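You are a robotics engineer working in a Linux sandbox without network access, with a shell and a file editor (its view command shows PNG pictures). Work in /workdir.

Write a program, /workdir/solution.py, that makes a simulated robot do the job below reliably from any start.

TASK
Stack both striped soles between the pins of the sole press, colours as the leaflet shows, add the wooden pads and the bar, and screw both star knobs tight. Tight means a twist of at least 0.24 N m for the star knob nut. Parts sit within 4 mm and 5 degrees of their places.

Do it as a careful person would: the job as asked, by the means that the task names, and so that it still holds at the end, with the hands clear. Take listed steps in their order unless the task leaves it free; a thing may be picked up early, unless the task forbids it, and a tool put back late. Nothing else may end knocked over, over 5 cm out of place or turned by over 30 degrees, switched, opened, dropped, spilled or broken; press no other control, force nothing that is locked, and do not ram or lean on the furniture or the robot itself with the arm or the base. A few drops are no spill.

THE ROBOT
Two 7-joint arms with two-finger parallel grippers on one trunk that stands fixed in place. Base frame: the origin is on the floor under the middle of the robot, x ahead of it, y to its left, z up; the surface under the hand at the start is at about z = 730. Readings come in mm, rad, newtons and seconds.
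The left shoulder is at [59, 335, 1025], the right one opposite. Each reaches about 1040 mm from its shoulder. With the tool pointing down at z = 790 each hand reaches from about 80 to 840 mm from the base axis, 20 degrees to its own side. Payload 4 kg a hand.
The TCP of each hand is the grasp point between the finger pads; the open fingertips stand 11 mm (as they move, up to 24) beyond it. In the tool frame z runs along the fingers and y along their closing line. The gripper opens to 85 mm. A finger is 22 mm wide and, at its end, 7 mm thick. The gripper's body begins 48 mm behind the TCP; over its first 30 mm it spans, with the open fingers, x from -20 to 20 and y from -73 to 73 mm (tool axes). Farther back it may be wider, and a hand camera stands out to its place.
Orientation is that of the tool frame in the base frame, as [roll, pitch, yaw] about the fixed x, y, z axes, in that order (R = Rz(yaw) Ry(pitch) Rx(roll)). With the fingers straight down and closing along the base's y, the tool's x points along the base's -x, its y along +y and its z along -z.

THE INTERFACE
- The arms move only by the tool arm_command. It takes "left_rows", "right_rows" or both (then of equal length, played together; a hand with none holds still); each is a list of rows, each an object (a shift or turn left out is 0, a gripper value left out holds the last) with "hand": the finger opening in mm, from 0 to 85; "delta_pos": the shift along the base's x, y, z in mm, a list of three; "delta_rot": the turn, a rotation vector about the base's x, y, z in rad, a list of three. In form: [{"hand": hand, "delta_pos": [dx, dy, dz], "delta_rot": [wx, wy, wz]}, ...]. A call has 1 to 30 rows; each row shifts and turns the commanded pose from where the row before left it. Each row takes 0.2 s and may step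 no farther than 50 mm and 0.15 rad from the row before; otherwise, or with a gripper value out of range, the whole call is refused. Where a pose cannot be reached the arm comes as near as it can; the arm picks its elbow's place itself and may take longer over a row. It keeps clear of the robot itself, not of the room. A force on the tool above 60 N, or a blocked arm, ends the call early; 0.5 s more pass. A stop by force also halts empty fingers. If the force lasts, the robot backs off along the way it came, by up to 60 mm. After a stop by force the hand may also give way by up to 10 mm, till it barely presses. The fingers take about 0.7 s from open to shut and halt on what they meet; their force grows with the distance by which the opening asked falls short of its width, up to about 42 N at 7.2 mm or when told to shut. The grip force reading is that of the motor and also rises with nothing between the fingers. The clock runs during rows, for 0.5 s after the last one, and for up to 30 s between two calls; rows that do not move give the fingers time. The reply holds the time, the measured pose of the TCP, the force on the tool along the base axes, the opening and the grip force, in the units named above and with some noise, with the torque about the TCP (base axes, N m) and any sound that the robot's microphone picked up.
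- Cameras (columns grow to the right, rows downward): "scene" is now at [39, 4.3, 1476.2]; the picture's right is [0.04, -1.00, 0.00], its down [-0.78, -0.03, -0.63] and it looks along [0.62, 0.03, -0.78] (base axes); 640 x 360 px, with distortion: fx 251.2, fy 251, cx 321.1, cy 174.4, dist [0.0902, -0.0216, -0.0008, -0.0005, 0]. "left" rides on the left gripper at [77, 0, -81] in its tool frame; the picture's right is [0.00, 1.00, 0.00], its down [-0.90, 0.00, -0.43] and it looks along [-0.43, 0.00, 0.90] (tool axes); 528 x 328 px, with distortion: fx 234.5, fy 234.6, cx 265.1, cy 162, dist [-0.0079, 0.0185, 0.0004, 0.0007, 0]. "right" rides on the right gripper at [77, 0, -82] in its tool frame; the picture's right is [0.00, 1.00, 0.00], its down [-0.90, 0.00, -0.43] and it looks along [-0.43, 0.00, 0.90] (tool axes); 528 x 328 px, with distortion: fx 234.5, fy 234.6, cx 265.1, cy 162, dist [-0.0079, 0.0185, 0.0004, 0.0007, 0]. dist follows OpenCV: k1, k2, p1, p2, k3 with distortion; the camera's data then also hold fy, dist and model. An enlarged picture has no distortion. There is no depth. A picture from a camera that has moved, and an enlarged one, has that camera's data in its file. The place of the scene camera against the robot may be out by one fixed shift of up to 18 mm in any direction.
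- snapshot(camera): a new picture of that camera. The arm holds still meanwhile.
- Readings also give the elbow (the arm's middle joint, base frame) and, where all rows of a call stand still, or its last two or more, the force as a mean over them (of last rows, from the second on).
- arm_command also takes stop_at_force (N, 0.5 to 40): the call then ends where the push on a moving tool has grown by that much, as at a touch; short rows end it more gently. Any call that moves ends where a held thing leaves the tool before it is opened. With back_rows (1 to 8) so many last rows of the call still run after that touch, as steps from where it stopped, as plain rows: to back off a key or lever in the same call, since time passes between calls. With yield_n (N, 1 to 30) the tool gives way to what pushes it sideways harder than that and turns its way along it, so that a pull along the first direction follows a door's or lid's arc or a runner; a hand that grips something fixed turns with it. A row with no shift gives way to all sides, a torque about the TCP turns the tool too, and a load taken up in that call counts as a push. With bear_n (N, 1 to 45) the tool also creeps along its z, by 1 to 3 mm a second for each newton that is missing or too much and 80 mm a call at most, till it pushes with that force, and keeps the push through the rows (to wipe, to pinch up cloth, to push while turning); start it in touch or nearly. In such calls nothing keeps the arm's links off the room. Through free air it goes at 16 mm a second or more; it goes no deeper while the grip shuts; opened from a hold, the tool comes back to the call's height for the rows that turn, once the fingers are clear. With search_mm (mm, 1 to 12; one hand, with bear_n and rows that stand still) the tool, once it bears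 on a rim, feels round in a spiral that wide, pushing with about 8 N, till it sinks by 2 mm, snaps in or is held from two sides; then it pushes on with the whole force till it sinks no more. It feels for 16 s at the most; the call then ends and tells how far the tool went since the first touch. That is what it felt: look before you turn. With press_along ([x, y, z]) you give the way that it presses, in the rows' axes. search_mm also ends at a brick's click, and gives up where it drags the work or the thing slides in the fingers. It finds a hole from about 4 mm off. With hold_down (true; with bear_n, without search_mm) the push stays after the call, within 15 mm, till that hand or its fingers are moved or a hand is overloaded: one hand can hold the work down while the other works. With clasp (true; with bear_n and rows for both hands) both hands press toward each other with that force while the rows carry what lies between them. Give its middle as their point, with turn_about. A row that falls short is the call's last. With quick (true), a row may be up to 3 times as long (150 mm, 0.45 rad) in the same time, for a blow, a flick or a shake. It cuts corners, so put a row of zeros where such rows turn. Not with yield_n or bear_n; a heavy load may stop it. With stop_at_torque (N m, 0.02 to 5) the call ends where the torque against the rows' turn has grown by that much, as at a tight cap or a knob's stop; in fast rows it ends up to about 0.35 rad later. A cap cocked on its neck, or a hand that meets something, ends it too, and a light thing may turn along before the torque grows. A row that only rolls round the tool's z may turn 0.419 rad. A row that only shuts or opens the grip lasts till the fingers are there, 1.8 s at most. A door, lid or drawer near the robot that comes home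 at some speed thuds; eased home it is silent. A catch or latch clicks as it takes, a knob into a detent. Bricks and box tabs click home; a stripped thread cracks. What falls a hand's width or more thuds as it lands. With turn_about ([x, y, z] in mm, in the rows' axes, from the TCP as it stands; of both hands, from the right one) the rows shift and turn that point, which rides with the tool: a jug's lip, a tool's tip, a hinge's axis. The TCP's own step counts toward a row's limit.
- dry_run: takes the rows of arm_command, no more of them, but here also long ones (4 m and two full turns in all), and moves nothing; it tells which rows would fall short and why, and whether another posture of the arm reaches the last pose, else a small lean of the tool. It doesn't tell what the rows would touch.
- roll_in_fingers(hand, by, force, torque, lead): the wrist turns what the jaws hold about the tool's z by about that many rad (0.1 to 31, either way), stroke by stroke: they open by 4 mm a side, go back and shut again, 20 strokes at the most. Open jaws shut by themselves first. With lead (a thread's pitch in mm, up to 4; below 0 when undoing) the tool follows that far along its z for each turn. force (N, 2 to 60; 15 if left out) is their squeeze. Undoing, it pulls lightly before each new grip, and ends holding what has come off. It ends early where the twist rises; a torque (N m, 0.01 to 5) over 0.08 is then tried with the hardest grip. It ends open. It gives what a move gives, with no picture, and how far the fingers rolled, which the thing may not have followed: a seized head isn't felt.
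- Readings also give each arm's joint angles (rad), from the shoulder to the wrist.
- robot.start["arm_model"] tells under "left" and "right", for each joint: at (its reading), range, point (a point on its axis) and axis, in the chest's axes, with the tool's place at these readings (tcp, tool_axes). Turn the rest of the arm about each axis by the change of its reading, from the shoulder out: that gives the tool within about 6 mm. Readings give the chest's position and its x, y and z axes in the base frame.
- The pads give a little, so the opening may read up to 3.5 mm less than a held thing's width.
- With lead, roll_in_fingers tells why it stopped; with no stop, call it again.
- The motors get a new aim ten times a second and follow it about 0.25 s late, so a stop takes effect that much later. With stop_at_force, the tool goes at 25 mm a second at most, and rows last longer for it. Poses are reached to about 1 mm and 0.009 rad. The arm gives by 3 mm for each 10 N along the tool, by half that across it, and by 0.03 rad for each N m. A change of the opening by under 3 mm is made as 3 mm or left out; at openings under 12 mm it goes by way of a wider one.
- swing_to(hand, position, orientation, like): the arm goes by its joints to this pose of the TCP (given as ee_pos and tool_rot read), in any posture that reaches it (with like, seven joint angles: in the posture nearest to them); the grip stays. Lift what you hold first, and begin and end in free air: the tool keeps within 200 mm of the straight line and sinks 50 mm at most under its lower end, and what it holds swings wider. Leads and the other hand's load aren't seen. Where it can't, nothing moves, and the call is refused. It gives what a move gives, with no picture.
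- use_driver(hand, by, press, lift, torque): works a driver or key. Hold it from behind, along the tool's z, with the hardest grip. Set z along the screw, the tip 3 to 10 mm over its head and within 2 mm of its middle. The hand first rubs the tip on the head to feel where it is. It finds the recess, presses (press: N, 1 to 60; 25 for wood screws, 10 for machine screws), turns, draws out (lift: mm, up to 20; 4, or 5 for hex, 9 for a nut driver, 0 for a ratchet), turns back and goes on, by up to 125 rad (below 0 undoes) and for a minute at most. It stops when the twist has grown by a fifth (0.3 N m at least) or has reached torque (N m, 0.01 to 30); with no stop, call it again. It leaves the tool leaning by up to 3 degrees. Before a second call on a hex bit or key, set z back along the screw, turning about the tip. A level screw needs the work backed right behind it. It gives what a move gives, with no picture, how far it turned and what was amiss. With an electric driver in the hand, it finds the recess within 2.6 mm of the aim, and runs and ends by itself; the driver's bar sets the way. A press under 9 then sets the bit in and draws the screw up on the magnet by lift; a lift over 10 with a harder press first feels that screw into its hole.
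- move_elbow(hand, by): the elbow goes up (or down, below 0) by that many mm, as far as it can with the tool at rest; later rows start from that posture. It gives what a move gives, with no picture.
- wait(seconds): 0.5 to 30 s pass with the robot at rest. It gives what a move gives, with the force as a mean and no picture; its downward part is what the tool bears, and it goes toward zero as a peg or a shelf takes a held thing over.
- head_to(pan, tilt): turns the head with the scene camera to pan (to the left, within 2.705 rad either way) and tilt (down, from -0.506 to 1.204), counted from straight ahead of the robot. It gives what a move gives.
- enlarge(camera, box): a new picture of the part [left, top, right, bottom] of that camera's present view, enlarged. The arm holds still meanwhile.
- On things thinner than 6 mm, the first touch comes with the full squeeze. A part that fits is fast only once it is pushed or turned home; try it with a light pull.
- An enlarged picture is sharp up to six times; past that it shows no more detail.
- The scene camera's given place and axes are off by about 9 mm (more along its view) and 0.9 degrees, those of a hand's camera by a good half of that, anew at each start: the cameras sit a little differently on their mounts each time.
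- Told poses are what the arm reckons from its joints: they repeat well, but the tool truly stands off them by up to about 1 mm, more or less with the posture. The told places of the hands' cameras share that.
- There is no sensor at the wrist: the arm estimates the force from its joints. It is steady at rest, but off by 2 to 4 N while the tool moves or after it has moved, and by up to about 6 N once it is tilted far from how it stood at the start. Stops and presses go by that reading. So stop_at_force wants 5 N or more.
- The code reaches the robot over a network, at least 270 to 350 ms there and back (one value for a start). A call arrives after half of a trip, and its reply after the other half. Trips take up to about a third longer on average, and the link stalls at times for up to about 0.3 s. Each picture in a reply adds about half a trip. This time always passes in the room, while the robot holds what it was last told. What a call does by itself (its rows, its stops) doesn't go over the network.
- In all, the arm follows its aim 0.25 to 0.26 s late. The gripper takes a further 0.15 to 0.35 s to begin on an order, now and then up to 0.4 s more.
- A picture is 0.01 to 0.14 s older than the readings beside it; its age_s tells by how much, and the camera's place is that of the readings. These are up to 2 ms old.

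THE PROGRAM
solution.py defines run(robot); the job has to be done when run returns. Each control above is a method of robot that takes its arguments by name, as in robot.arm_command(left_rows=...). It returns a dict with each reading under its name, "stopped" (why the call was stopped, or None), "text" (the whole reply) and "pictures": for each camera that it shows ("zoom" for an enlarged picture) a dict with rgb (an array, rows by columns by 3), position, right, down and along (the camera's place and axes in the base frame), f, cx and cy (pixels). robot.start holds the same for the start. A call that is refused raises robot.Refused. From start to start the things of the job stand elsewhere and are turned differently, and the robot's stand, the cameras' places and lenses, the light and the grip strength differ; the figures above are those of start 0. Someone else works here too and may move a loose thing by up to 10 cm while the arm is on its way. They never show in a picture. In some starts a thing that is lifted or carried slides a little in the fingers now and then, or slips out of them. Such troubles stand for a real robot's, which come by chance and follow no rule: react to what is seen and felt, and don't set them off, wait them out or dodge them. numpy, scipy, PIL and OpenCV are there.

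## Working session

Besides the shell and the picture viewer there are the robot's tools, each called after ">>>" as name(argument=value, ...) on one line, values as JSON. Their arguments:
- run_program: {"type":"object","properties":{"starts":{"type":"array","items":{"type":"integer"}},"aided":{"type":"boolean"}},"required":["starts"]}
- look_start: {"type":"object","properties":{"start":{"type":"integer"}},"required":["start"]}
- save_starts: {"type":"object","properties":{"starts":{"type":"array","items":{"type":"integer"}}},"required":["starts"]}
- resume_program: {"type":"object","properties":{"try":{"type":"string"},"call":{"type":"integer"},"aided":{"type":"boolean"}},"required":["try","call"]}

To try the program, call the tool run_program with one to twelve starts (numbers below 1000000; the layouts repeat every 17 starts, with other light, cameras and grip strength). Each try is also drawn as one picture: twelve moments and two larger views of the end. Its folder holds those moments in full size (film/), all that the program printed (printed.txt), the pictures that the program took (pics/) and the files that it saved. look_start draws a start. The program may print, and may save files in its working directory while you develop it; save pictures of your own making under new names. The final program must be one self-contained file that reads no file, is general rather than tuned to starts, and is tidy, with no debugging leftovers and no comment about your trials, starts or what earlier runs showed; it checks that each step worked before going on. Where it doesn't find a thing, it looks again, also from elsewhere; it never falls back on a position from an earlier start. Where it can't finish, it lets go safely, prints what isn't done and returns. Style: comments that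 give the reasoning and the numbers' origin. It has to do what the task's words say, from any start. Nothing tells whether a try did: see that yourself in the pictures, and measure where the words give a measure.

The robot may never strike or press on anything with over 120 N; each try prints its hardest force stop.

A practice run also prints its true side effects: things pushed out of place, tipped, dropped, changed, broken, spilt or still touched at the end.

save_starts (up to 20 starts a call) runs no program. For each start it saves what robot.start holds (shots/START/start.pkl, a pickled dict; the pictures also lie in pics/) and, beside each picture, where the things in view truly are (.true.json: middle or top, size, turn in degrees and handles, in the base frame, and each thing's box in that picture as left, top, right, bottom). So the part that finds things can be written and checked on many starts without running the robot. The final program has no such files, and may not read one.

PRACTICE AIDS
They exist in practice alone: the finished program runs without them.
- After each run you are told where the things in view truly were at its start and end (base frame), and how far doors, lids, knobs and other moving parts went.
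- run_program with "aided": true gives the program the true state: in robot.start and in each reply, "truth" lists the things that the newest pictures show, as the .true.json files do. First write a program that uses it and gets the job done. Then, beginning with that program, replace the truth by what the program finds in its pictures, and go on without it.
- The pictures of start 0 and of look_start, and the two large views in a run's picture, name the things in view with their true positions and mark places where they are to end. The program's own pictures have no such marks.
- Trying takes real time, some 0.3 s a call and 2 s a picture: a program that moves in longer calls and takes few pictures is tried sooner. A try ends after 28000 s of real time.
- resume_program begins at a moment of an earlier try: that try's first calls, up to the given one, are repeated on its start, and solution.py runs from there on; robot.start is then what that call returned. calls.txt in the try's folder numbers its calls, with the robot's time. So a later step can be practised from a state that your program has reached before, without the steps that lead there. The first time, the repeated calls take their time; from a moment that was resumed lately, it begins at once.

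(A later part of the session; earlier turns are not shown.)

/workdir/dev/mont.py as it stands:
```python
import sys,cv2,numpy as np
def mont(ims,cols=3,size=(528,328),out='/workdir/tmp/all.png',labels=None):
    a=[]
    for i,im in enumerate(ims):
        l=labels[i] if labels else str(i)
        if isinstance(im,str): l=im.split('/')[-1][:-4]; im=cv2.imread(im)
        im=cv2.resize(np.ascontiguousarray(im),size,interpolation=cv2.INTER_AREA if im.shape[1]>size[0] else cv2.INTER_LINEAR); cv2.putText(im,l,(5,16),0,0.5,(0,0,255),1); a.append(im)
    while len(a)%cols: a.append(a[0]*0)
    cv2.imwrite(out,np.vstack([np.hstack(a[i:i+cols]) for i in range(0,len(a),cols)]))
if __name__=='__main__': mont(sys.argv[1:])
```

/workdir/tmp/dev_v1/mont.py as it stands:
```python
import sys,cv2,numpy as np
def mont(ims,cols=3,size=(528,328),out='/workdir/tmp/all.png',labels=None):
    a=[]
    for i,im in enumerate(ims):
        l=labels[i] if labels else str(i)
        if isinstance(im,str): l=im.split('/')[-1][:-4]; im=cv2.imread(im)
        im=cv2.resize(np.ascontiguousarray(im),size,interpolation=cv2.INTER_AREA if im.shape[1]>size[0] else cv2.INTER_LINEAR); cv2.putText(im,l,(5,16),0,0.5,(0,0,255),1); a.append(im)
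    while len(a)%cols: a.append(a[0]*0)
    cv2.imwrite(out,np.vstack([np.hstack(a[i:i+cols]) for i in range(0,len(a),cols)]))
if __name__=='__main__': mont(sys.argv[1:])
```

```bash
cd /workdir; for s in 4 9 16 0; do echo "#### $s"; grep -E "^The |^Stopped|^Not done|Traceback|Error|STOP|OVERLOOK|FAILED|EXTRA" runs/024_start$s/printed.txt | grep -v "twist at the wrist" | cut -c1-600; done; echo;  for s in 9 0; do grep -E "TWIST|ROLL" runs/024_start$s/printed.txt | sed -E "s/'hand'.*'stopped'://; s/the twist at the wrist rose to the torque asked for/ROSE/" | cut -c1-230 | tail -n +7 | head -32; echo; done
```

```text
#### 4
   STOP call 219 arm_command stopped in row 6 (left hand): the held thing left the tool; the commanded pose is now the measured one
The left yellow layer: the left arm did not arrive (stopped in row 6 (left hand): the held thing left the tool; the commanded pose is now the measured one).
OVERLOOK [223] left yellow layer [735.6 421.9 827.7] sup 1.00 n4 [736.2 420.7 747.4] [-0.14, -0.16, -6.07] err [ 0.2 -1.3 -0.6] true yaw 84.0 tilt 180 cpu 0.4
   STOP call 292 arm_command stopped in row 5 (right hand): the held thing left the tool; the commanded pose is now the measured one
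The right pad: the right arm did not arrive (stopped in row 5 (right hand): the held thing left the tool; the commanded pose is now the measured one).
OVERLOOK [297] right pad [ 708.3 -190.9  825.9] sup 1.00 n4 [ 702.9 -190.8  754.2] [-0.96, 0.03, 9.95] err [-2.1 -1.  -1.8] true yaw -80.0 tilt 0 cpu 0.4
   STOP call 391 roll_in_fingers the grip shut on nothing
The right knob: it does not get tight; its twist is 0.22 N m.
The right knob: it does not get tight; its twist is 0.18 N m.
The right knob: it cannot be made out on its stud.
The right knob: it cannot be made out on its stud.
The right knob: it cannot be made out on its stud.
The right knob: it cannot be made out on its stud.
The right knob holds a twist of 0.34 N m.
The left knob holds a twist of 0.42 N m.
The right knob holds a twist of 0.31 N m.
The left knob: it does not get tight; its twist is 0.16 N m.
The left knob holds a twist of 0.30 N m.
The right knob holds a twist of 0.46 N m.
The left knob holds a twist of 0.35 N m.
EXTRA job done at call 1746 t 3198.2
EXTRA undo right knob [0.14, 0.06, 0.02, 0.05] [0.22, 0.18, 0.32, 0.24, 0.29, 0.05, 0.14, 0.06, 0.08, 'turn -0.002', -0.08, -0.15, -0.19, -0.2, -0.21, -0.05, -0.19, -0.05, 'turn 0.030', -0.29, -0.28, -0.1, -0.23, -0.19, -0.09, -0.03, -0.05, 'turn 0.063']
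EXTRA undo left knob [0.2, 0.14, 0.15, 0.11] [0.22, 0.0, 0.09, 0.11, -0.01, 0.03, 0.05, 0.15, 0.1, 'turn 0.014', 0.02, 0.09, 0.02, 0.09, 0.15, -0.05, -0.04, -0.08, 'turn 0.056', -0.02, -0.1, -0.34, -0.08, -0.19, -0.21, -0.07, -0.1, 'turn 0.249']
Not done: nothing
#### 9
The right knob holds a twist of 0.40 N m.
The left knob: it cannot be made out on its stud.
The left knob: it cannot be made out on its stud.
The left knob: it cannot be made out on its stud.
The left knob: it cannot be made out on its stud.
The left knob: it cannot be made out on its stud.
The left knob: it cannot be made out on its stud.
The left knob: it cannot be made out on its stud.
The left knob: it cannot be made out on its stud.
Stopped: the left knob failed 8 times.
Not done: left knob
#### 16
   STOP call 295 arm_command stopped in row 6 (right hand): the held thing left the tool; the commanded pose is now the measured one
The bar: the right arm did not arrive (stopped in row 6 (right hand): the held thing left the tool; the commanded pose is now the measured one).
OVERLOOK [299] bar [824.7 -27.9 829.8] sup 0.98 n4 [827.9 -30.  744.3] [0.03, -7.86, -6.04] err [ 0.8 -0.1  0.3] true yaw -96.0 tilt 0 cpu 0.5
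The right knob: it does not get tight; its twist is 0.27 N m.
The right knob holds a twist of 0.36 N m.
The left knob holds a twist of 0.31 N m.
The right knob holds a twist of 0.40 N m.
The left knob holds a twist of 0.34 N m.
The right knob holds a twist of 0.32 N m.
The left knob holds a twist of 0.31 N m.
EXTRA job done at call 1158 t 2193.5
EXTRA undo right knob [0.22, 0.28, 0.23, 0.22] [-0.07, -0.06, -0.08, -0.07, 0.29, -0.05, 0.13, 0.04, 0.09, 'turn 0.036', 0.21, -0.06, -0.02, -0.19, 0.16, -0.21, -0.07, 0.03, 'turn 0.128', -0.15, -0.16, -0.29, 0.05, -0.12, -0.06, -0.09, -0.02, 'turn 0.289']
EXTRA undo left knob [-0.06, 0.01, 0.04, 0.02] [0.21, 0.09, 0.03, 0.43, 0.1, -0.16, -0.03, 0.13, -0.02, 'turn 0.036', 0.19, -0.01, 0.03, -0.07, 0.12, 0.03, 0.07, 0.09, 'turn 0.157', -0.17, -0.06, 0.03, -0.09, -0.05, 0.11, -0.08, 0.06, 'turn 0.453']
Not done: nothing
#### 0
   STOP call 355 arm_command stopped in row 7 (right hand): the force on the tool changed by as much as was asked; the commanded pose now lies on the row's line, as far along as the tool got
   STOP call 356 arm_command stopped in row 3 (right hand): it sank and bears again, or is held from two sides; the commanded pose is now the measured one
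   EXTRA call 356 {'the right tool went since the first touch': [1.2, -1.0, -11.3]}
The right knob: it cannot be made out on its stud.
The right knob holds a twist of 0.48 N m.
The left knob holds a twist of 0.37 N m.
The right knob holds a twist of 0.58 N m.
The left knob holds a twist of 0.35 N m.
The right knob holds a twist of 0.63 N m.
EXTRA job done at call 797 t 1652.8
Stopped: it cannot be made out on its stud.
Not done: nothing

   TWIST [383] right knob turned 0.161 twist 0.10 [0.12, 0.12, 0.13, 0.12] [0.14, 0.19, 0.15, 0.1, 0.15, 0.21, 0.22, 0.25, 0.2, 0.18, 0.22, 0.18, 0.17, 0.16] ['0.83', '0.89'] err [ 0.7 -0.   1.6] true yaw 111.0 tilt 0
   ROLL { 'ROSE', 't': 1068.8, 'fingers rolled': 1.641, 'strokes': 3} [600.2, -236.3, 832.7] -0.538
   TWIST [407] right knob turned -0.008 twist 0.40 [0.07, 0.12, 0.11, 0.12] [0.0, 0.54, 0.52, 0.5, 0.22, 0.36, 0.2, 0.32, 0.1, 0.14, 0.4, 0.39, 0.32, 0.35] ['0.88', '0.91'] err [ 0.7 -0.   1.6] true yaw 22.0 tilt 0

   TWIST [390] right knob turned 0.146 twist 0.08 [0.15, 0.12, 0.29, 0.48] [0.39, 0.38, 0.31, 0.32, 0.21, 0.21, 0.17, 0.13, 0.08, 0.02, 0.11, 0.08, 0.13, 0.09] ['0.88', '0.85'] err [-1.1  0.1  1.6] true yaw -110.0 tilt 0
   ROLL { 'ROSE', 't': 1075.7, 'fingers rolled': 1.239, 'strokes': 3} [650.8, -86.1, 834.3] -1.328
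   TWIST [440] right knob turned 0.008 twist 0.48 [0.27, 0.14, 0.2, 0.23] [0.42, 0.39, 0.32, 0.31, 0.31, 0.36, 0.37, 0.31, 0.38, 0.44, 0.59, 0.61, 0.67, 0.73] ['0.89', '0.56', '0.87'] err [-1.1  0.1  1.6] true yaw 164.0 tilt 0
   TWIST [470] left knob turned 0.168 twist 0.30 [-0.03, -0.11, -0.16, 0.0] [0.16, 0.16, 0.17, 0.21, 0.16, 0.09, 0.15, 0.21, 0.15, 0.06, 0.02, 0.04, 0.15, 0.18] ['0.95', '0.90'] err [ 0.   0.5 -0.2] true yaw -108.0 tilt 0
   ROLL { 'ROSE', 't': 1198.5, 'fingers rolled': 0.017, 'strokes': 2} [649.2, 146.0, 831.9] 0.049
   TWIST [494] left knob turned 0.006 twist 0.22 [-0.02, -0.14, -0.05, -0.19] [-0.14, 0.09, 0.11, 0.07, 0.02, -0.18, -0.15, -0.26, -0.28, -0.24, -0.11, -0.12, -0.12, -0.17] ['0.89', '0.91'] err [ 0.   0.5 -0.2] true yaw -121.0 til
   TWIST [517] left knob turned 0.076 twist 0.30 [-0.28, -0.17, -0.14, -0.08] [-0.01, 0.09, 0.06, -0.06, 0.1, -0.01, 0.17, 0.21, 0.08, 0.01, -0.02, 0.03, 0.01, 0.01] ['0.92', '0.88'] err [ 0.   0.5 -0.2] true yaw -125.0 tilt 0
   TWIST [540] left knob turned 0.139 twist 0.49 [-0.24, -0.19, -0.3, -0.3] [0.04, 0.13, 0.21, 0.26, 0.19, 0.04, 0.23, 0.13, 0.1, 0.09, 0.04, -0.02, 0.04, 0.13] ['0.91', '0.88'] err [ 0.   0.5 -0.2] true yaw -133.0 tilt 0
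   ROLL { 'ROSE', 't': 1294.3, 'fingers rolled': 0.279, 'strokes': 2} [649.8, 145.7, 832.8] 0.182
   TWIST [564] left knob turned 0.178 twist 0.27 [-0.2, -0.14, -0.13, -0.08] [-0.04, -0.12, 0.12, 0.0, -0.11, 0.2, 0.12, 0.09, 0.12, -0.11, 0.04, 0.15, -0.06, 0.0] ['0.89', '0.96'] err [ 0.   0.5 -0.2] true yaw -147.0 tilt 0
   ROLL { 'ROSE', 't': 1336.0, 'fingers rolled': 0.279, 'strokes': 2} [649.8, 145.8, 833.3] 0.171
   TWIST [588] left knob turned 0.205 twist 0.28 [-0.18, -0.19, -0.02, -0.19] [0.04, 0.15, 0.12, -0.1, 0.02, 0.04, -0.03, -0.27, -0.11, 0.02, -0.01, -0.19, 0.0, 0.16] ['0.94', '0.88'] err [ 0.   0.5 -0.2] true yaw -177.0 tilt 0
   ROLL { 'ROSE', 't': 1377.3, 'fingers rolled': 0.0, 'strokes': 2} [649.6, 145.9, 833.2] -0.044
   TWIST [612] left knob turned 0.047 twist 0.37 [-0.14, -0.26, -0.14, -0.18] [-0.33, -0.12, 0.0, -0.14, -0.12, -0.04, 0.11, -0.11, 0.17, 0.12, 0.27, 0.18, 0.02, 0.0] ['0.87', '0.85'] err [ 0.   0.5 -0.2] true yaw 177.0 tilt 0
   TWIST [642] right knob turned -0.003 twist 0.28 [0.19, 0.26, 0.22, 0.24] [0.09, 0.09, 0.2, -0.08, 0.24, 0.24, 0.31, 0.45, 0.49, 0.52, 0.25, 0.67, 0.33, 0.45] ['0.91', '0.83'] err [-1.1  0.1  1.6] true yaw 164.0 tilt 0
   TWIST [665] right knob turned 0.002 twist 0.58 [0.2, 0.27, 0.34, 0.3] [-0.03, 0.15, 0.34, 0.17, 0.46, 0.39, 0.63, 0.51, 0.73, 0.75, 0.88, 0.77, 0.93, 0.66] ['0.91', '0.61', '0.91'] err [-1.1  0.1  1.6] true yaw 164.0 tilt 0
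   TWIST [695] left knob turned 0.093 twist 0.37 [-0.37, -0.27, -0.19, 0.0] [-0.02, 0.22, 0.21, 0.04, 0.21, 0.07, -0.13, 0.07, 0.04, -0.22, 0.18, 0.04, 0.22, 0.18] ['0.82', '0.89'] err [ 0.   0.5 -0.2] true yaw -179.0 tilt 0
   TWIST [718] left knob turned 0.013 twist 0.18 [-0.25, -0.24, -0.12, -0.29] [-0.13, -0.16, -0.25, -0.15, -0.04, -0.14, -0.09, -0.24, -0.13, -0.21, -0.35, -0.34, 0.18, -0.1] ['0.87', '0.93'] err [ 0.   0.5 -0.2] true yaw 180.0 ti
   TWIST [741] left knob turned 0.016 twist 0.11 [-0.33, -0.13, -0.03, -0.1] [-0.02, 0.02, -0.12, 0.07, -0.12, -0.23, -0.21, -0.03, -0.21, -0.08, -0.09, -0.36, -0.4, -0.2] ['0.88', '0.92'] err [ 0.   0.5 -0.2] true yaw 179.0 tilt 
   TWIST [764] left knob turned 0.005 twist 0.35 [0.11, 0.02, -0.2, -0.21] [0.22, 0.1, 0.14, 0.17, -0.01, 0.17, 0.01, -0.08, 0.06, -0.05, -0.11, -0.01, 0.17, 0.22] ['0.88', '0.91'] err [ 0.   0.5 -0.2] true yaw 179.0 tilt 0
   TWIST [793] right knob turned -0.001 twist 0.63 [0.2, 0.25, 0.27, 0.18] [0.13, 0.34, 0.36, 0.2, 0.11, 0.32, 0.4, 0.43, 0.48, 0.39, 0.68, 0.86, 0.88] ['0.88', '0.31', '0.89'] err [-1.1  0.1  1.6] true yaw 164.0 tilt 0
```

```bash
cd /workdir && for s in 4 16; do grep -E "TWIST|ROLL|^The .* knob" runs/024_start$s/printed.txt | sed -E "s/'hand': '(left|right)'.*'stopped':/\1/; s/the twist at the wrist rose to the torque asked for/ROSE/; s/\['0.*err/err/; s/true yaw//; s/tilt 0//" | cut -c1-200 | head -50; echo; done
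```

```text
   ROLL {left None, 't': 779.3, 'fingers rolled': 15.882, 'strokes': 6} [649.6, 145.0, 839.3] 2.69
   ROLL {left None, 't': 840.8, 'fingers rolled': 12.741, 'strokes': 5} [649.8, 144.8, 838.1] 2.836
   ROLL {left None, 't': 885.5, 'fingers rolled': 6.946, 'strokes': 4} [649.8, 144.6, 837.4] 0.607
   ROLL {right None, 't': 990.3, 'fingers rolled': 15.184, 'strokes': 6} [649.3, -85.4, 841.1] -2.786
   ROLL {right None, 't': 1050.7, 'fingers rolled': 12.566, 'strokes': 5} [649.9, -85.5, 839.9] -2.759
   ROLL {right 'the grip shut on nothing', 't': 1096.6, 'fingers rolled': 6.283, 'strokes': 3} [651.2, -85.4, 844.0] 0.077
   TWIST [420] right knob turned 0.174 twist 0.12 [0.04, 0.05, 0.13, 0.23] [0.21, 0.18, 0.15, 0.22, 0.18, 0.26, 0.23, 0.22, 0.26, 0.19, 0.15, 0.09, 0.15, 0.14] err [-1.4 -1.2  0.7]  -161.0 
   ROLL {right 'ROSE', 't': 1183.4, 'fingers rolled': 6.51, 'strokes': 5} [649.7, -86.0, 831.3] -0.639
   TWIST [444] right knob turned 0.097 twist 0.35 [0.04, 0.04, -0.01, -0.02] [0.13, 0.35, 0.28, 0.28, 0.26, 0.24, 0.08, 0.13, 0.14, 0.27, 0.34, 0.38, 0.31, 0.32] err [-1.4 -1.2  1.7]  173.0 
   TWIST [467] right knob turned 0.126 twist 0.32 [0.08, 0.14, 0.0, 0.11] [0.24, 0.26, 0.29, 0.34, 0.3, 0.41, 0.28, 0.27, 0.37, 0.4, 0.4, 0.35, 0.35, 0.4] err [-1.4 -1.2  1.7]  167.0 
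   ROLL {right 'ROSE', 't': 1277.2, 'fingers rolled': 4.171, 'strokes': 4} [649.9, -85.5, 834.4] -0.948
   TWIST [491] right knob turned 0.017 twist 0.25 [0.17, 0.11, 0.03, 0.08] [0.08, 0.16, 0.22, 0.28, 0.32, 0.26, 0.21, 0.07, 0.16, 0.13, 0.17, 0.26, 0.3, 0.38] err [-1.4 -1.2  1.7]  160.0 
   TWIST [514] right knob turned 0.015 twist 0.12 [-0.04, 0.04, 0.14, 0.09] [0.21, 0.13, 0.11, 0.15, -0.01, 0.06, 0.13, 0.08, 0.07, 0.01, 0.1, 0.05, 0.11, 0.28] err [-1.4 -1.2  1.7]  159.0 
   TWIST [537] right knob turned 0.018 twist 0.23 [0.18, -0.1, -0.01, 0.2] [0.28, 0.18, 0.2, 0.25, 0.26, 0.22, 0.19, 0.17, 0.14, 0.18, 0.18, 0.24, 0.13, 0.15] err [-1.4 -1.2  1.7]  158.0 
   TWIST [560] right knob turned 0.018 twist 0.18 [0.15, 0.11, -0.01, 0.06] [0.2, 0.23, 0.06, 0.1, 0.05, 0.09, 0.07, 0.08, 0.05, 0.21, 0.2, 0.29, 0.2, 0.08] err [-1.4 -1.2  1.7]  157.0 
   TWIST [583] right knob turned 0.019 twist 0.22 [0.16, 0.11, 0.16, 0.13] [0.32, 0.35, 0.32, 0.33, 0.34, 0.35, 0.36, 0.3, 0.3, 0.25, 0.11, 0.14, 0.25, 0.15] err [-1.4 -1.2  1.7]  156.0 
The right knob: it does not get tight; its twist is 0.22 N m.
   TWIST [609] right knob turned 0.029 twist 0.16 [0.09, 0.12, 0.14, 0.13] [0.32, 0.29, 0.25, 0.22, 0.27, 0.18, 0.05, 0.17, 0.22, 0.25, 0.25, 0.1, 0.07, 0.09] err [-1.4 -1.2  1.7]  154.0 
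   TWIST [632] right knob turned 0.046 twist 0.07 [0.23, 0.27, 0.22, 0.13] [0.32, 0.27, 0.28, 0.17, 0.17, 0.07, 0.11, 0.13, 0.28, 0.19, 0.12, 0.13, 0.07, 0.13] err [-1.4 -1.2  1.7]  152.0 
   TWIST [655] right knob turned 0.057 twist 0.32 [0.11, 0.09, 0.04, 0.11] [0.32, 0.24, 0.26, 0.25, 0.3, 0.38, 0.42, 0.4, 0.3, 0.23, 0.31, 0.36, 0.3, 0.34] err [-1.4 -1.2  1.7]  148.0 
   TWIST [678] right knob turned 0.062 twist 0.34 [0.05, 0.06, 0.04, 0.11] [0.33, 0.32, 0.41, 0.4, 0.38, 0.41, 0.31, 0.35, 0.34, 0.3, 0.36, 0.28, 0.23, 0.31] err [-1.4 -1.2  1.7]  145.0 
   TWIST [701] right knob turned 0.077 twist 0.41 [0.11, 0.01, 0.03, 0.05] [0.35, 0.44, 0.36, 0.35, 0.27, 0.22, 0.26, 0.28, 0.33, 0.43, 0.38, 0.25, 0.39, 0.44] err [-1.4 -1.2  1.7]  141.0 
   TWIST [724] right knob turned 0.131 twist 0.42 [0.07, 0.08, 0.16, 0.24] [0.42, 0.48, 0.46, 0.59, 0.58, 0.44, 0.54, 0.56, 0.52, 0.52, 0.42, 0.42, 0.44, 0.37] err [-1.4 -1.2  1.7]  134.0 
   ROLL {right 'ROSE', 't': 1657.0, 'fingers rolled': 4.398, 'strokes': 5} [649.4, -85.6, 834.2] 1.354
   TWIST [748] right knob turned 0.005 twist 0.19 [0.14, 0.01, 0.08, -0.04] [0.08, -0.08, 0.07, 0.08, 0.02, 0.09, 0.19, 0.15, 0.18, 0.21, 0.14, 0.15, 0.17, 0.35] err [-1.4 -1.2  1.7]  129.0 
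   TWIST [771] right knob turned 0.002 twist 0.18 [0.07, 0.04, 0.05, 0.11] [0.27, 0.2, 0.24, 0.2, 0.23, 0.16, 0.11, 0.07, 0.04, 0.09, 0.05, 0.03, 0.09, 0.25] err [-1.4 -1.2  1.7]  129.0 
The right knob: it does not get tight; its twist is 0.18 N m.
   TWIST [797] right knob turned 0.006 twist 0.24 [-0.03, -0.02, 0.22, 0.17] [0.37, 0.36, 0.31, 0.17, 0.28, 0.27, 0.19, 0.23, 0.22, 0.15, 0.11, 0.15, 0.06, 0.11] err [-1.4 -1.2  1.7]  129.0 
   TWIST [820] right knob turned 0.009 twist 0.19 [0.02, 0.01, 0.03, 0.05] [0.17, 0.2, 0.14, 0.14, 0.16, 0.21, 0.24, 0.19, 0.22, 0.19, 0.12, 0.15, 0.19, 0.2] err [-1.4 -1.2  1.7]  128.0 
   TWIST [843] right knob turned 0.015 twist 0.22 [0.15, 0.21, 0.13, 0.02] [0.34, 0.34, 0.3, 0.24, 0.19, 0.07, 0.25, 0.27, 0.22, 0.21, 0.02, 0.05, 0.1, 0.17] err [-1.4 -1.2  1.7]  127.0 
   TWIST [866] right knob turned 0.014 twist 0.15 [0.14, 0.11, 0.13, 0.11] [0.26, 0.28, 0.27, 0.19, 0.25, 0.23, 0.21, 0.19, 0.23, 0.23, 0.18, 0.16, 0.02, 0.08] err [-1.4 -1.2  1.7]  127.0 
   TWIST [889] right knob turned 0.093 twist 0.20 [0.16, 0.09, 0.09, 0.12] [0.17, 0.16, 0.21, 0.2, 0.14, 0.16, 0.13, 0.25, 0.3, 0.36, 0.26, 0.25, 0.24, 0.2] err [-1.4 -1.2  1.7]  121.0 
   TWIST [912] right knob turned 0.029 twist 0.24 [0.1, 0.15, 0.13, 0.06] [0.27, 0.35, 0.23, 0.24, 0.37, 0.24, 0.29, 0.21, 0.11, 0.25, 0.13, 0.2, 0.26, 0.24] err [-1.4 -1.2  1.7]  120.0 
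   TWIST [935] right knob turned 0.035 twist 0.17 [0.18, 0.22, 0.2, 0.14] [0.29, 0.36, 0.38, 0.26, 0.31, 0.21, 0.23, 0.24, 0.32, 0.31, 0.34, 0.12, 0.12, 0.08] err [-1.4 -1.2  1.7]  118.0 
The right knob: it cannot be made out on its stud.
   TWIST [969] right knob turned 0.071 twist 0.35 [0.04, 0.04, 0.02, 0.01] [0.15, 0.11, 0.23, 0.31, 0.28, 0.37, 0.3, 0.32, 0.44, 0.31, 0.37, 0.32, 0.29, 0.25] err [-1.4 -1.2  1.7]  115.0 
The right knob: it cannot be made out on its stud.
   TWIST [1003] right knob turned 0.053 twist 0.25 [0.03, 0.07, 0.26, 0.05] [0.33, 0.33, 0.32, 0.38, 0.46, 0.35, 0.22, 0.25, 0.24, 0.25, 0.36, 0.38, 0.25, 0.18] err [-1.4 -1.2  1.7]  112.0 
The right knob: it cannot be made out on its stud.
The right knob: it cannot be made out on its stud.
   TWIST [1078] right knob turned 0.034 twist 0.26 [0.01, 0.06, 0.05, 0.07] [0.16, 0.24, 0.25, 0.21, 0.28, 0.26, 0.17, 0.02, 0.1, 0.18, 0.36, 0.3, 0.32, 0.22] err [-1.4 -1.2  1.7]  104.0 
   TWIST [1101] right knob turned -0.000 twist 0.34 [0.04, 0.1, 0.22, 0.1] [0.11, 0.14, 0.08, 0.14, 0.18, 0.21, 0.19, 0.09, 0.21, 0.47, 0.48, 0.57, 0.42, 0.32] err [-1.4 -1.2  1.7]  104.0 
The right knob holds a twist of 0.34 N m.
   TWIST [1131] left knob turned 0.123 twist 0.16 [0.04, 0.2, 0.15, 0.06] [0.22, 0.16, 0.18, 0.23, 0.18, 0.27, 0.28, 0.11, 0.19, 0.3, 0.36, 0.07, 0.11, 0.26] err [-0.6 -1.4 -0.5]  -75.0 
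   ROLL {left 'ROSE', 't': 2225.0, 'fingers rolled': 0.297, 'strokes': 2} [649.6, 145.0, 831.2] 0.281
   TWIST [1155] left knob turned 0.125 twist 0.41 [0.04, 0.01, 0.03, 0.06] [0.38, 0.34, 0.41, 0.34, 0.41, 0.34, 0.37, 0.32, 0.23, 0.34, 0.43, 0.34, 0.45, 0.44] err [-0.6 -1.4 -0.5]  -89.0 
   ROLL {left 'ROSE', 't': 2267.8, 'fingers rolled': 0.017, 'strokes': 2} [650.0, 144.8, 832.7] 0.023
   TWIST [1179] left knob turned 0.044 twist 0.42 [-0.15, -0.08, -0.09, -0.01] [0.15, 0.16, 0.22, 0.24, 0.19, 0.24, 0.23, 0.1, 0.33, 0.29, 0.36, 0.34, 0.4, 0.29] err [-0.6 -1.4 -0.5]  -97.0 
The left knob holds a twist of 0.42 N m.
   TWIST [1209] right knob turned 0.064 twist 0.43 [0.06, 0.08, 0.13, 0.21] [0.3, 0.43, 0.59, 0.57, 0.5, 0.28, 0.4, 0.23, 0.28, 0.39, 0.26, 0.28, 0.2, 0.26] err [-1.4 -1.2  1.7]  108.0 

   ROLL {left None, 't': 719.3, 'fingers rolled': 16.057, 'strokes': 6} [649.8, 95.6, 838.0] 2.787
   ROLL {left None, 't': 782.1, 'fingers rolled': 12.566, 'strokes': 5} [650.9, 95.8, 836.6] 2.786
   ROLL {left None, 't': 827.2, 'fingers rolled': 6.946, 'strokes': 4} [650.0, 95.7, 836.5] 0.541
   ROLL {right None, 't': 930.2, 'fingers rolled': 15.882, 'strokes': 6} [650.6, -135.9, 839.1] -2.726
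   ROLL {right None, 't': 992.1, 'fingers rolled': 12.741, 'strokes': 5} [650.0, -135.7, 836.9] -2.875
   ROLL {right None, 't': 1037.5, 'fingers rolled': 6.946, 'strokes': 4} [650.0, -134.6, 836.6] -0.675
   TWIST [394] right knob turned 0.167 twist 0.13 [0.26, 0.29, 0.2, 0.18] [0.24, 0.28, 0.3, 0.29, 0.35, 0.34, 0.32, 0.38, 0.35, 0.33, 0.33, 0.29, 0.26, 0.25] err [-0.4 -0.   1.4]  105.0 
   ROLL {right 'ROSE', 't': 1119.3, 'fingers rolled': 4.398, 'strokes': 5} [650.0, -136.1, 833.1] -1.087
   TWIST [418] right knob turned 0.172 twist 0.19 [0.28, 0.29, 0.22, 0.14] [0.37, 0.24, 0.29, 0.31, 0.41, 0.37, 0.36, 0.33, 0.34, 0.35, 0.33, 0.31, 0.4, 0.41] err [-0.4 -0.   2.4]  165.0 
   ROLL {right 'ROSE', 't': 1162.2, 'fingers rolled': 0.017, 'strokes': 2} [649.9, -136.1, 833.3] -0.007
   TWIST [442] right knob turned 0.043 twist 0.20 [0.08, 0.18, 0.2, 0.12] [0.27, 0.36, 0.34, 0.38, 0.37, 0.28, 0.3, 0.3, 0.25, 0.12, 0.12, 0.27, 0.3, 0.31] err [-0.4 -0.   2.4]  155.0 
   TWIST [465] right knob turned 0.106 twist 0.34 [0.14, 0.17, 0.25, 0.29] [0.54, 0.58, 0.57, 0.59, 0.52, 0.49, 0.49, 0.55, 0.49, 0.45, 0.43, 0.36, 0.27, 0.42] err [-0.4 -0.   2.4]  149.0 
   ROLL {right 'ROSE', 't': 1231.8, 'fingers rolled': 0.017, 'strokes': 2} [650.4, -135.6, 832.8] -0.138
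   TWIST [489] right knob turned 0.144 twist 0.44 [0.24, 0.28, 0.28, 0.19] [0.46, 0.54, 0.53, 0.58, 0.56, 0.69, 0.49, 0.61, 0.58, 0.59, 0.48, 0.61, 0.73, 0.68] err [-0.4 -0.   2.4]  139.0 
   ROLL {right 'ROSE', 't': 1274.3, 'fingers rolled': 0.262, 'strokes': 2} [649.0, -136.3, 833.8] -0.302
   TWIST [513] right knob turned 0.143 twist 0.48 [0.04, 0.15, 0.2, 0.16] [0.36, 0.63, 0.45, 0.29, 0.5, 0.58, 0.47, 0.59, 0.65, 0.67, 0.51, 0.62, 0.43, 0.65] err [-0.4 -0.   2.4]  130.0 
   ROLL {right 'ROSE', 't': 1315.3, 'fingers rolled': 0.017, 'strokes': 2} [649.9, -136.0, 833.8] 0.014
   TWIST [537] right knob turned 0.028 twist 0.24 [0.26, 0.23, 0.23, 0.2] [0.41, 0.41, 0.31, 0.36, 0.44, 0.33, 0.32, 0.32, 0.36, 0.42, 0.46, 0.38, 0.44, 0.5] err [-0.4 -0.   2.4]  127.0 
   TWIST [560] right knob turned 0.025 twist 0.27 [0.29, 0.27, 0.31, 0.29] [0.59, 0.56, 0.46, 0.41, 0.43, 0.5, 0.51, 0.34, 0.32, 0.3, 0.31, 0.29, 0.47, 0.46] err [-0.4 -0.   2.4]  126.0 
The right knob: it does not get tight; its twist is 0.27 N m.
   TWIST [586] right knob turned 0.027 twist 0.21 [0.18, 0.24, 0.31, 0.31] [0.45, 0.45, 0.39, 0.54, 0.5, 0.31, 0.41, 0.29, 0.28, 0.31, 0.16, 0.27, 0.34, 0.26] err [-0.4 -0.   2.4]  124.0 
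   TWIST [609] right knob turned 0.046 twist 0.36 [0.22, 0.18, 0.24, 0.18] [0.35, 0.39, 0.35, 0.44, 0.51, 0.45, 0.51, 0.62, 0.47, 0.56, 0.55, 0.55, 0.53, 0.47] err [-0.4 -0.   2.4]  122.0 
The right knob holds a twist of 0.36 N m.
   TWIST [639] left knob turned 0.127 twist 0.25 [0.0, 0.09, 0.07, 0.07] [0.19, 0.07, 0.3, 0.22, 0.22, 0.16, 0.2, 0.16, 0.38, 0.33, 0.01, 0.16, 0.19, 0.28] err [-0.6 -0.  -0.6]  45.0 
   ROLL {left 'ROSE', 't': 1491.3, 'fingers rolled': 0.035, 'strokes': 2} [649.3, 96.4, 832.1] 0.119
   TWIST [663] left knob turned 0.166 twist 0.47 [-0.07, -0.04, -0.06, 0.05] [0.19, 0.23, 0.08, 0.23, 0.44, 0.27, 0.42, 0.32, 0.34, 0.19, 0.3, 0.45, 0.49, 0.32] err [-0.6 -0.  -0.6]  35.0 
   ROLL {left 'ROSE', 't': 1533.1, 'fingers rolled': 0.384, 'strokes': 2} [649.4, 96.5, 832.6] 0.365
   TWIST [687] left knob turned 0.070 twist 0.29 [0.0, 0.04, 0.09, 0.02] [0.14, 0.08, 0.11, 0.06, 0.21, -0.02, 0.24, 0.29, 0.14, 0.35, 0.34, 0.26, 0.2, 0.17] err [-0.6 -0.  -0.6]  27.0 
   TWIST [710] left knob turned 0.016 twist 0.28 [-0.03, -0.05, -0.03, -0.12] [-0.16, -0.05, -0.06, 0.0, -0.06, -0.05, 0.07, 0.1, 0.07, 0.27, -0.04, 0.19, 0.06, 0.21] err [-0.6 -0.  -0.6]  26.0 
   TWIST [733] left knob turned 0.022 twist 0.20 [-0.02, -0.07, -0.02, -0.03] [0.18, 0.01, 0.16, 0.06, 0.12, -0.12, 0.03, 0.03, -0.12, 0.09, 0.12, -0.07, 0.15, 0.16] err [-0.6 -0.  -0.6]  25.0 
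   TWIST [756] left knob turned 0.020 twist 0.20 [0.18, 0.16, 0.1, 0.12] [0.4, 0.2, 0.22, 0.33, 0.22, 0.24, 0.13, 0.2, 0.07, 0.17, 0.32, 0.28, 0.25, 0.33] err [-0.6 -0.  -0.6]  25.0 
   TWIST [779] left knob turned 0.009 twist 0.28 [-0.01, -0.03, -0.06, -0.05] [0.18, 0.17, 0.09, 0.16, 0.13, 0.15, 0.17, -0.08, 0.12, 0.05, 0.21, 0.18, 0.23, 0.26] err [-0.6 -0.  -0.6]  25.0 
   TWIST [802] left knob turned 0.017 twist 0.31 [-0.06, -0.09, -0.14, -0.12] [0.19, 0.12, 0.15, 0.04, 0.01, 0.19, 0.09, 0.04, 0.12, 0.0, -0.08, 0.1, 0.06, 0.22] err [-0.6 -0.  -0.6]  24.0 
The left knob holds a twist of 0.31 N m.
   TWIST [832] right knob turned 0.065 twist 0.33 [0.2, 0.23, 0.11, 0.15] [0.05, 0.24, 0.32, 0.23, 0.21, 0.33, 0.41, 0.23, 0.49, 0.48, 0.4, 0.39, 0.5, 0.47] err [-0.4 -0.   2.4]  128.0 
   TWIST [855] right knob turned 0.025 twist 0.29 [0.27, 0.29, 0.29, 0.27] [0.54, 0.38, 0.27, 0.27, 0.39, 0.4, 0.34, 0.27, 0.4, 0.43, 0.46, 0.43, 0.61, 0.57] err [-0.4 -0.   2.4]  127.0 
   TWIST [878] right knob turned 0.032 twist 0.27 [0.08, 0.09, 0.15, 0.15] [0.32, 0.32, 0.17, 0.36, 0.4, 0.33, 0.14, 0.33, 0.3, 0.27, 0.16, 0.34, 0.39, 0.41] err [-0.4 -0.   2.4]  125.0 
   TWIST [901] right knob turned 0.029 twist 0.40 [0.02, 0.01, 0.09, 0.16] [0.44, 0.44, 0.52, 0.49, 0.39, 0.47, 0.34, 0.47, 0.4, 0.41, 0.21, 0.27, 0.21, 0.23] err [-0.4 -0.   2.4]  123.0 
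The right knob holds a twist of 0.40 N m.
   TWIST [931] left knob turned 0.161 twist 0.27 [-0.11, -0.12, -0.14, -0.17] [0.04, -0.04, -0.01, 0.01, 0.02, 0.03, 0.04, 0.01, 0.05, 0.13, 0.06, 0.01, 0.14, 0.07] err [-0.6 -0.  -0.6]  36.0 
   ROLL {left 'ROSE', 't': 1887.6, 'fingers rolled': 0.017, 'strokes': 2} [650.0, 95.9, 832.0] -0.026
   TWIST [955] left knob turned 0.147 twist 0.31 [0.0, 0.02, -0.02, 0.03] [0.25, 0.13, 0.11, 0.18, 0.32, 0.19, 0.12, 0.19, -0.01, 0.22, 0.28, 0.35, 0.26, 0.22] err [-0.6 -0.  -0.6]  28.0 
   ROLL {left 'ROSE', 't': 1928.0, 'fingers rolled': 0.0, 'strokes': 2} [649.5, 95.9, 832.2] -0.049
   TWIST [979] left knob turned 0.029 twist 0.19 [0.14, 0.15, 0.11, 0.06] [0.23, 0.29, 0.26, 0.27, 0.31, 0.3, 0.28, 0.14, 0.23, 0.21, 0.09, 0.06, 0.06, -0.06] err [-0.6 -0.  -0.6]  23.0 
   TWIST [1002] left knob turned 0.043 twist 0.34 [-0.03, 0.05, 0.03, 0.1] [0.3, 0.45, 0.4, 0.26, 0.34, 0.27, 0.32, 0.34, 0.37, 0.29, 0.23, 0.34, 0.28, 0.17] err [-0.6 -0.  -0.6]  21.0 
The left knob holds a twist of 0.34 N m.
   TWIST [1032] right knob turned 0.010 twist 0.27 [0.16, 0.2, 0.24, 0.2] [0.41, 0.46, 0.4, 0.42, 0.29, 0.28, 0.34, 0.19, 0.33, 0.08, 0.39, 0.43, 0.49, 0.48] err [-0.4 -0.   2.4]  126.0 
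   TWIST [1055] right knob turned 0.001 twist 0.32 [0.0, 0.02, 0.05, 0.1] [0.05, 0.16, 0.21, 0.13, 0.38, 0.39, 0.08, 0.3, 0.15, 0.01, 0.26, 0.33, 0.16, 0.16] err [-0.4 -0.   2.4]  126.0 
The right knob holds a twist of 0.32 N m.
   TWIST [1085] left knob turned 0.044 twist 0.26 [0.1, 0.09, 0.09, 0.13] [0.35, 0.38, 0.2, 0.32, 0.3, 0.21, 0.3, 0.22, 0.29, 0.17, 0.32, 0.36, 0.24, 0.21] err [-0.6 -0.  -0.6]  21.0 
```

```bash
cd /workdir && ls runs/024_start9/pics/*zoom.png | tail -14; python dev/mont.py $(ls runs/024_start9/pics/*zoom.png | tail -13 | head -9)
```

```text
runs/024_start9/pics/407_zoom.png
runs/024_start9/pics/418_zoom.png
runs/024_start9/pics/433_zoom.png
runs/024_start9/pics/443_zoom.png
runs/024_start9/pics/458_zoom.png
runs/024_start9/pics/462_zoom.png
runs/024_start9/pics/473_zoom.png
runs/024_start9/pics/485_zoom.png
runs/024_start9/pics/496_zoom.png
runs/024_start9/pics/507_zoom.png
runs/024_start9/pics/519_zoom.png
runs/024_start9/pics/530_zoom.png
runs/024_start9/pics/541_zoom.png
runs/024_start9/pics/552_zoom.png
```

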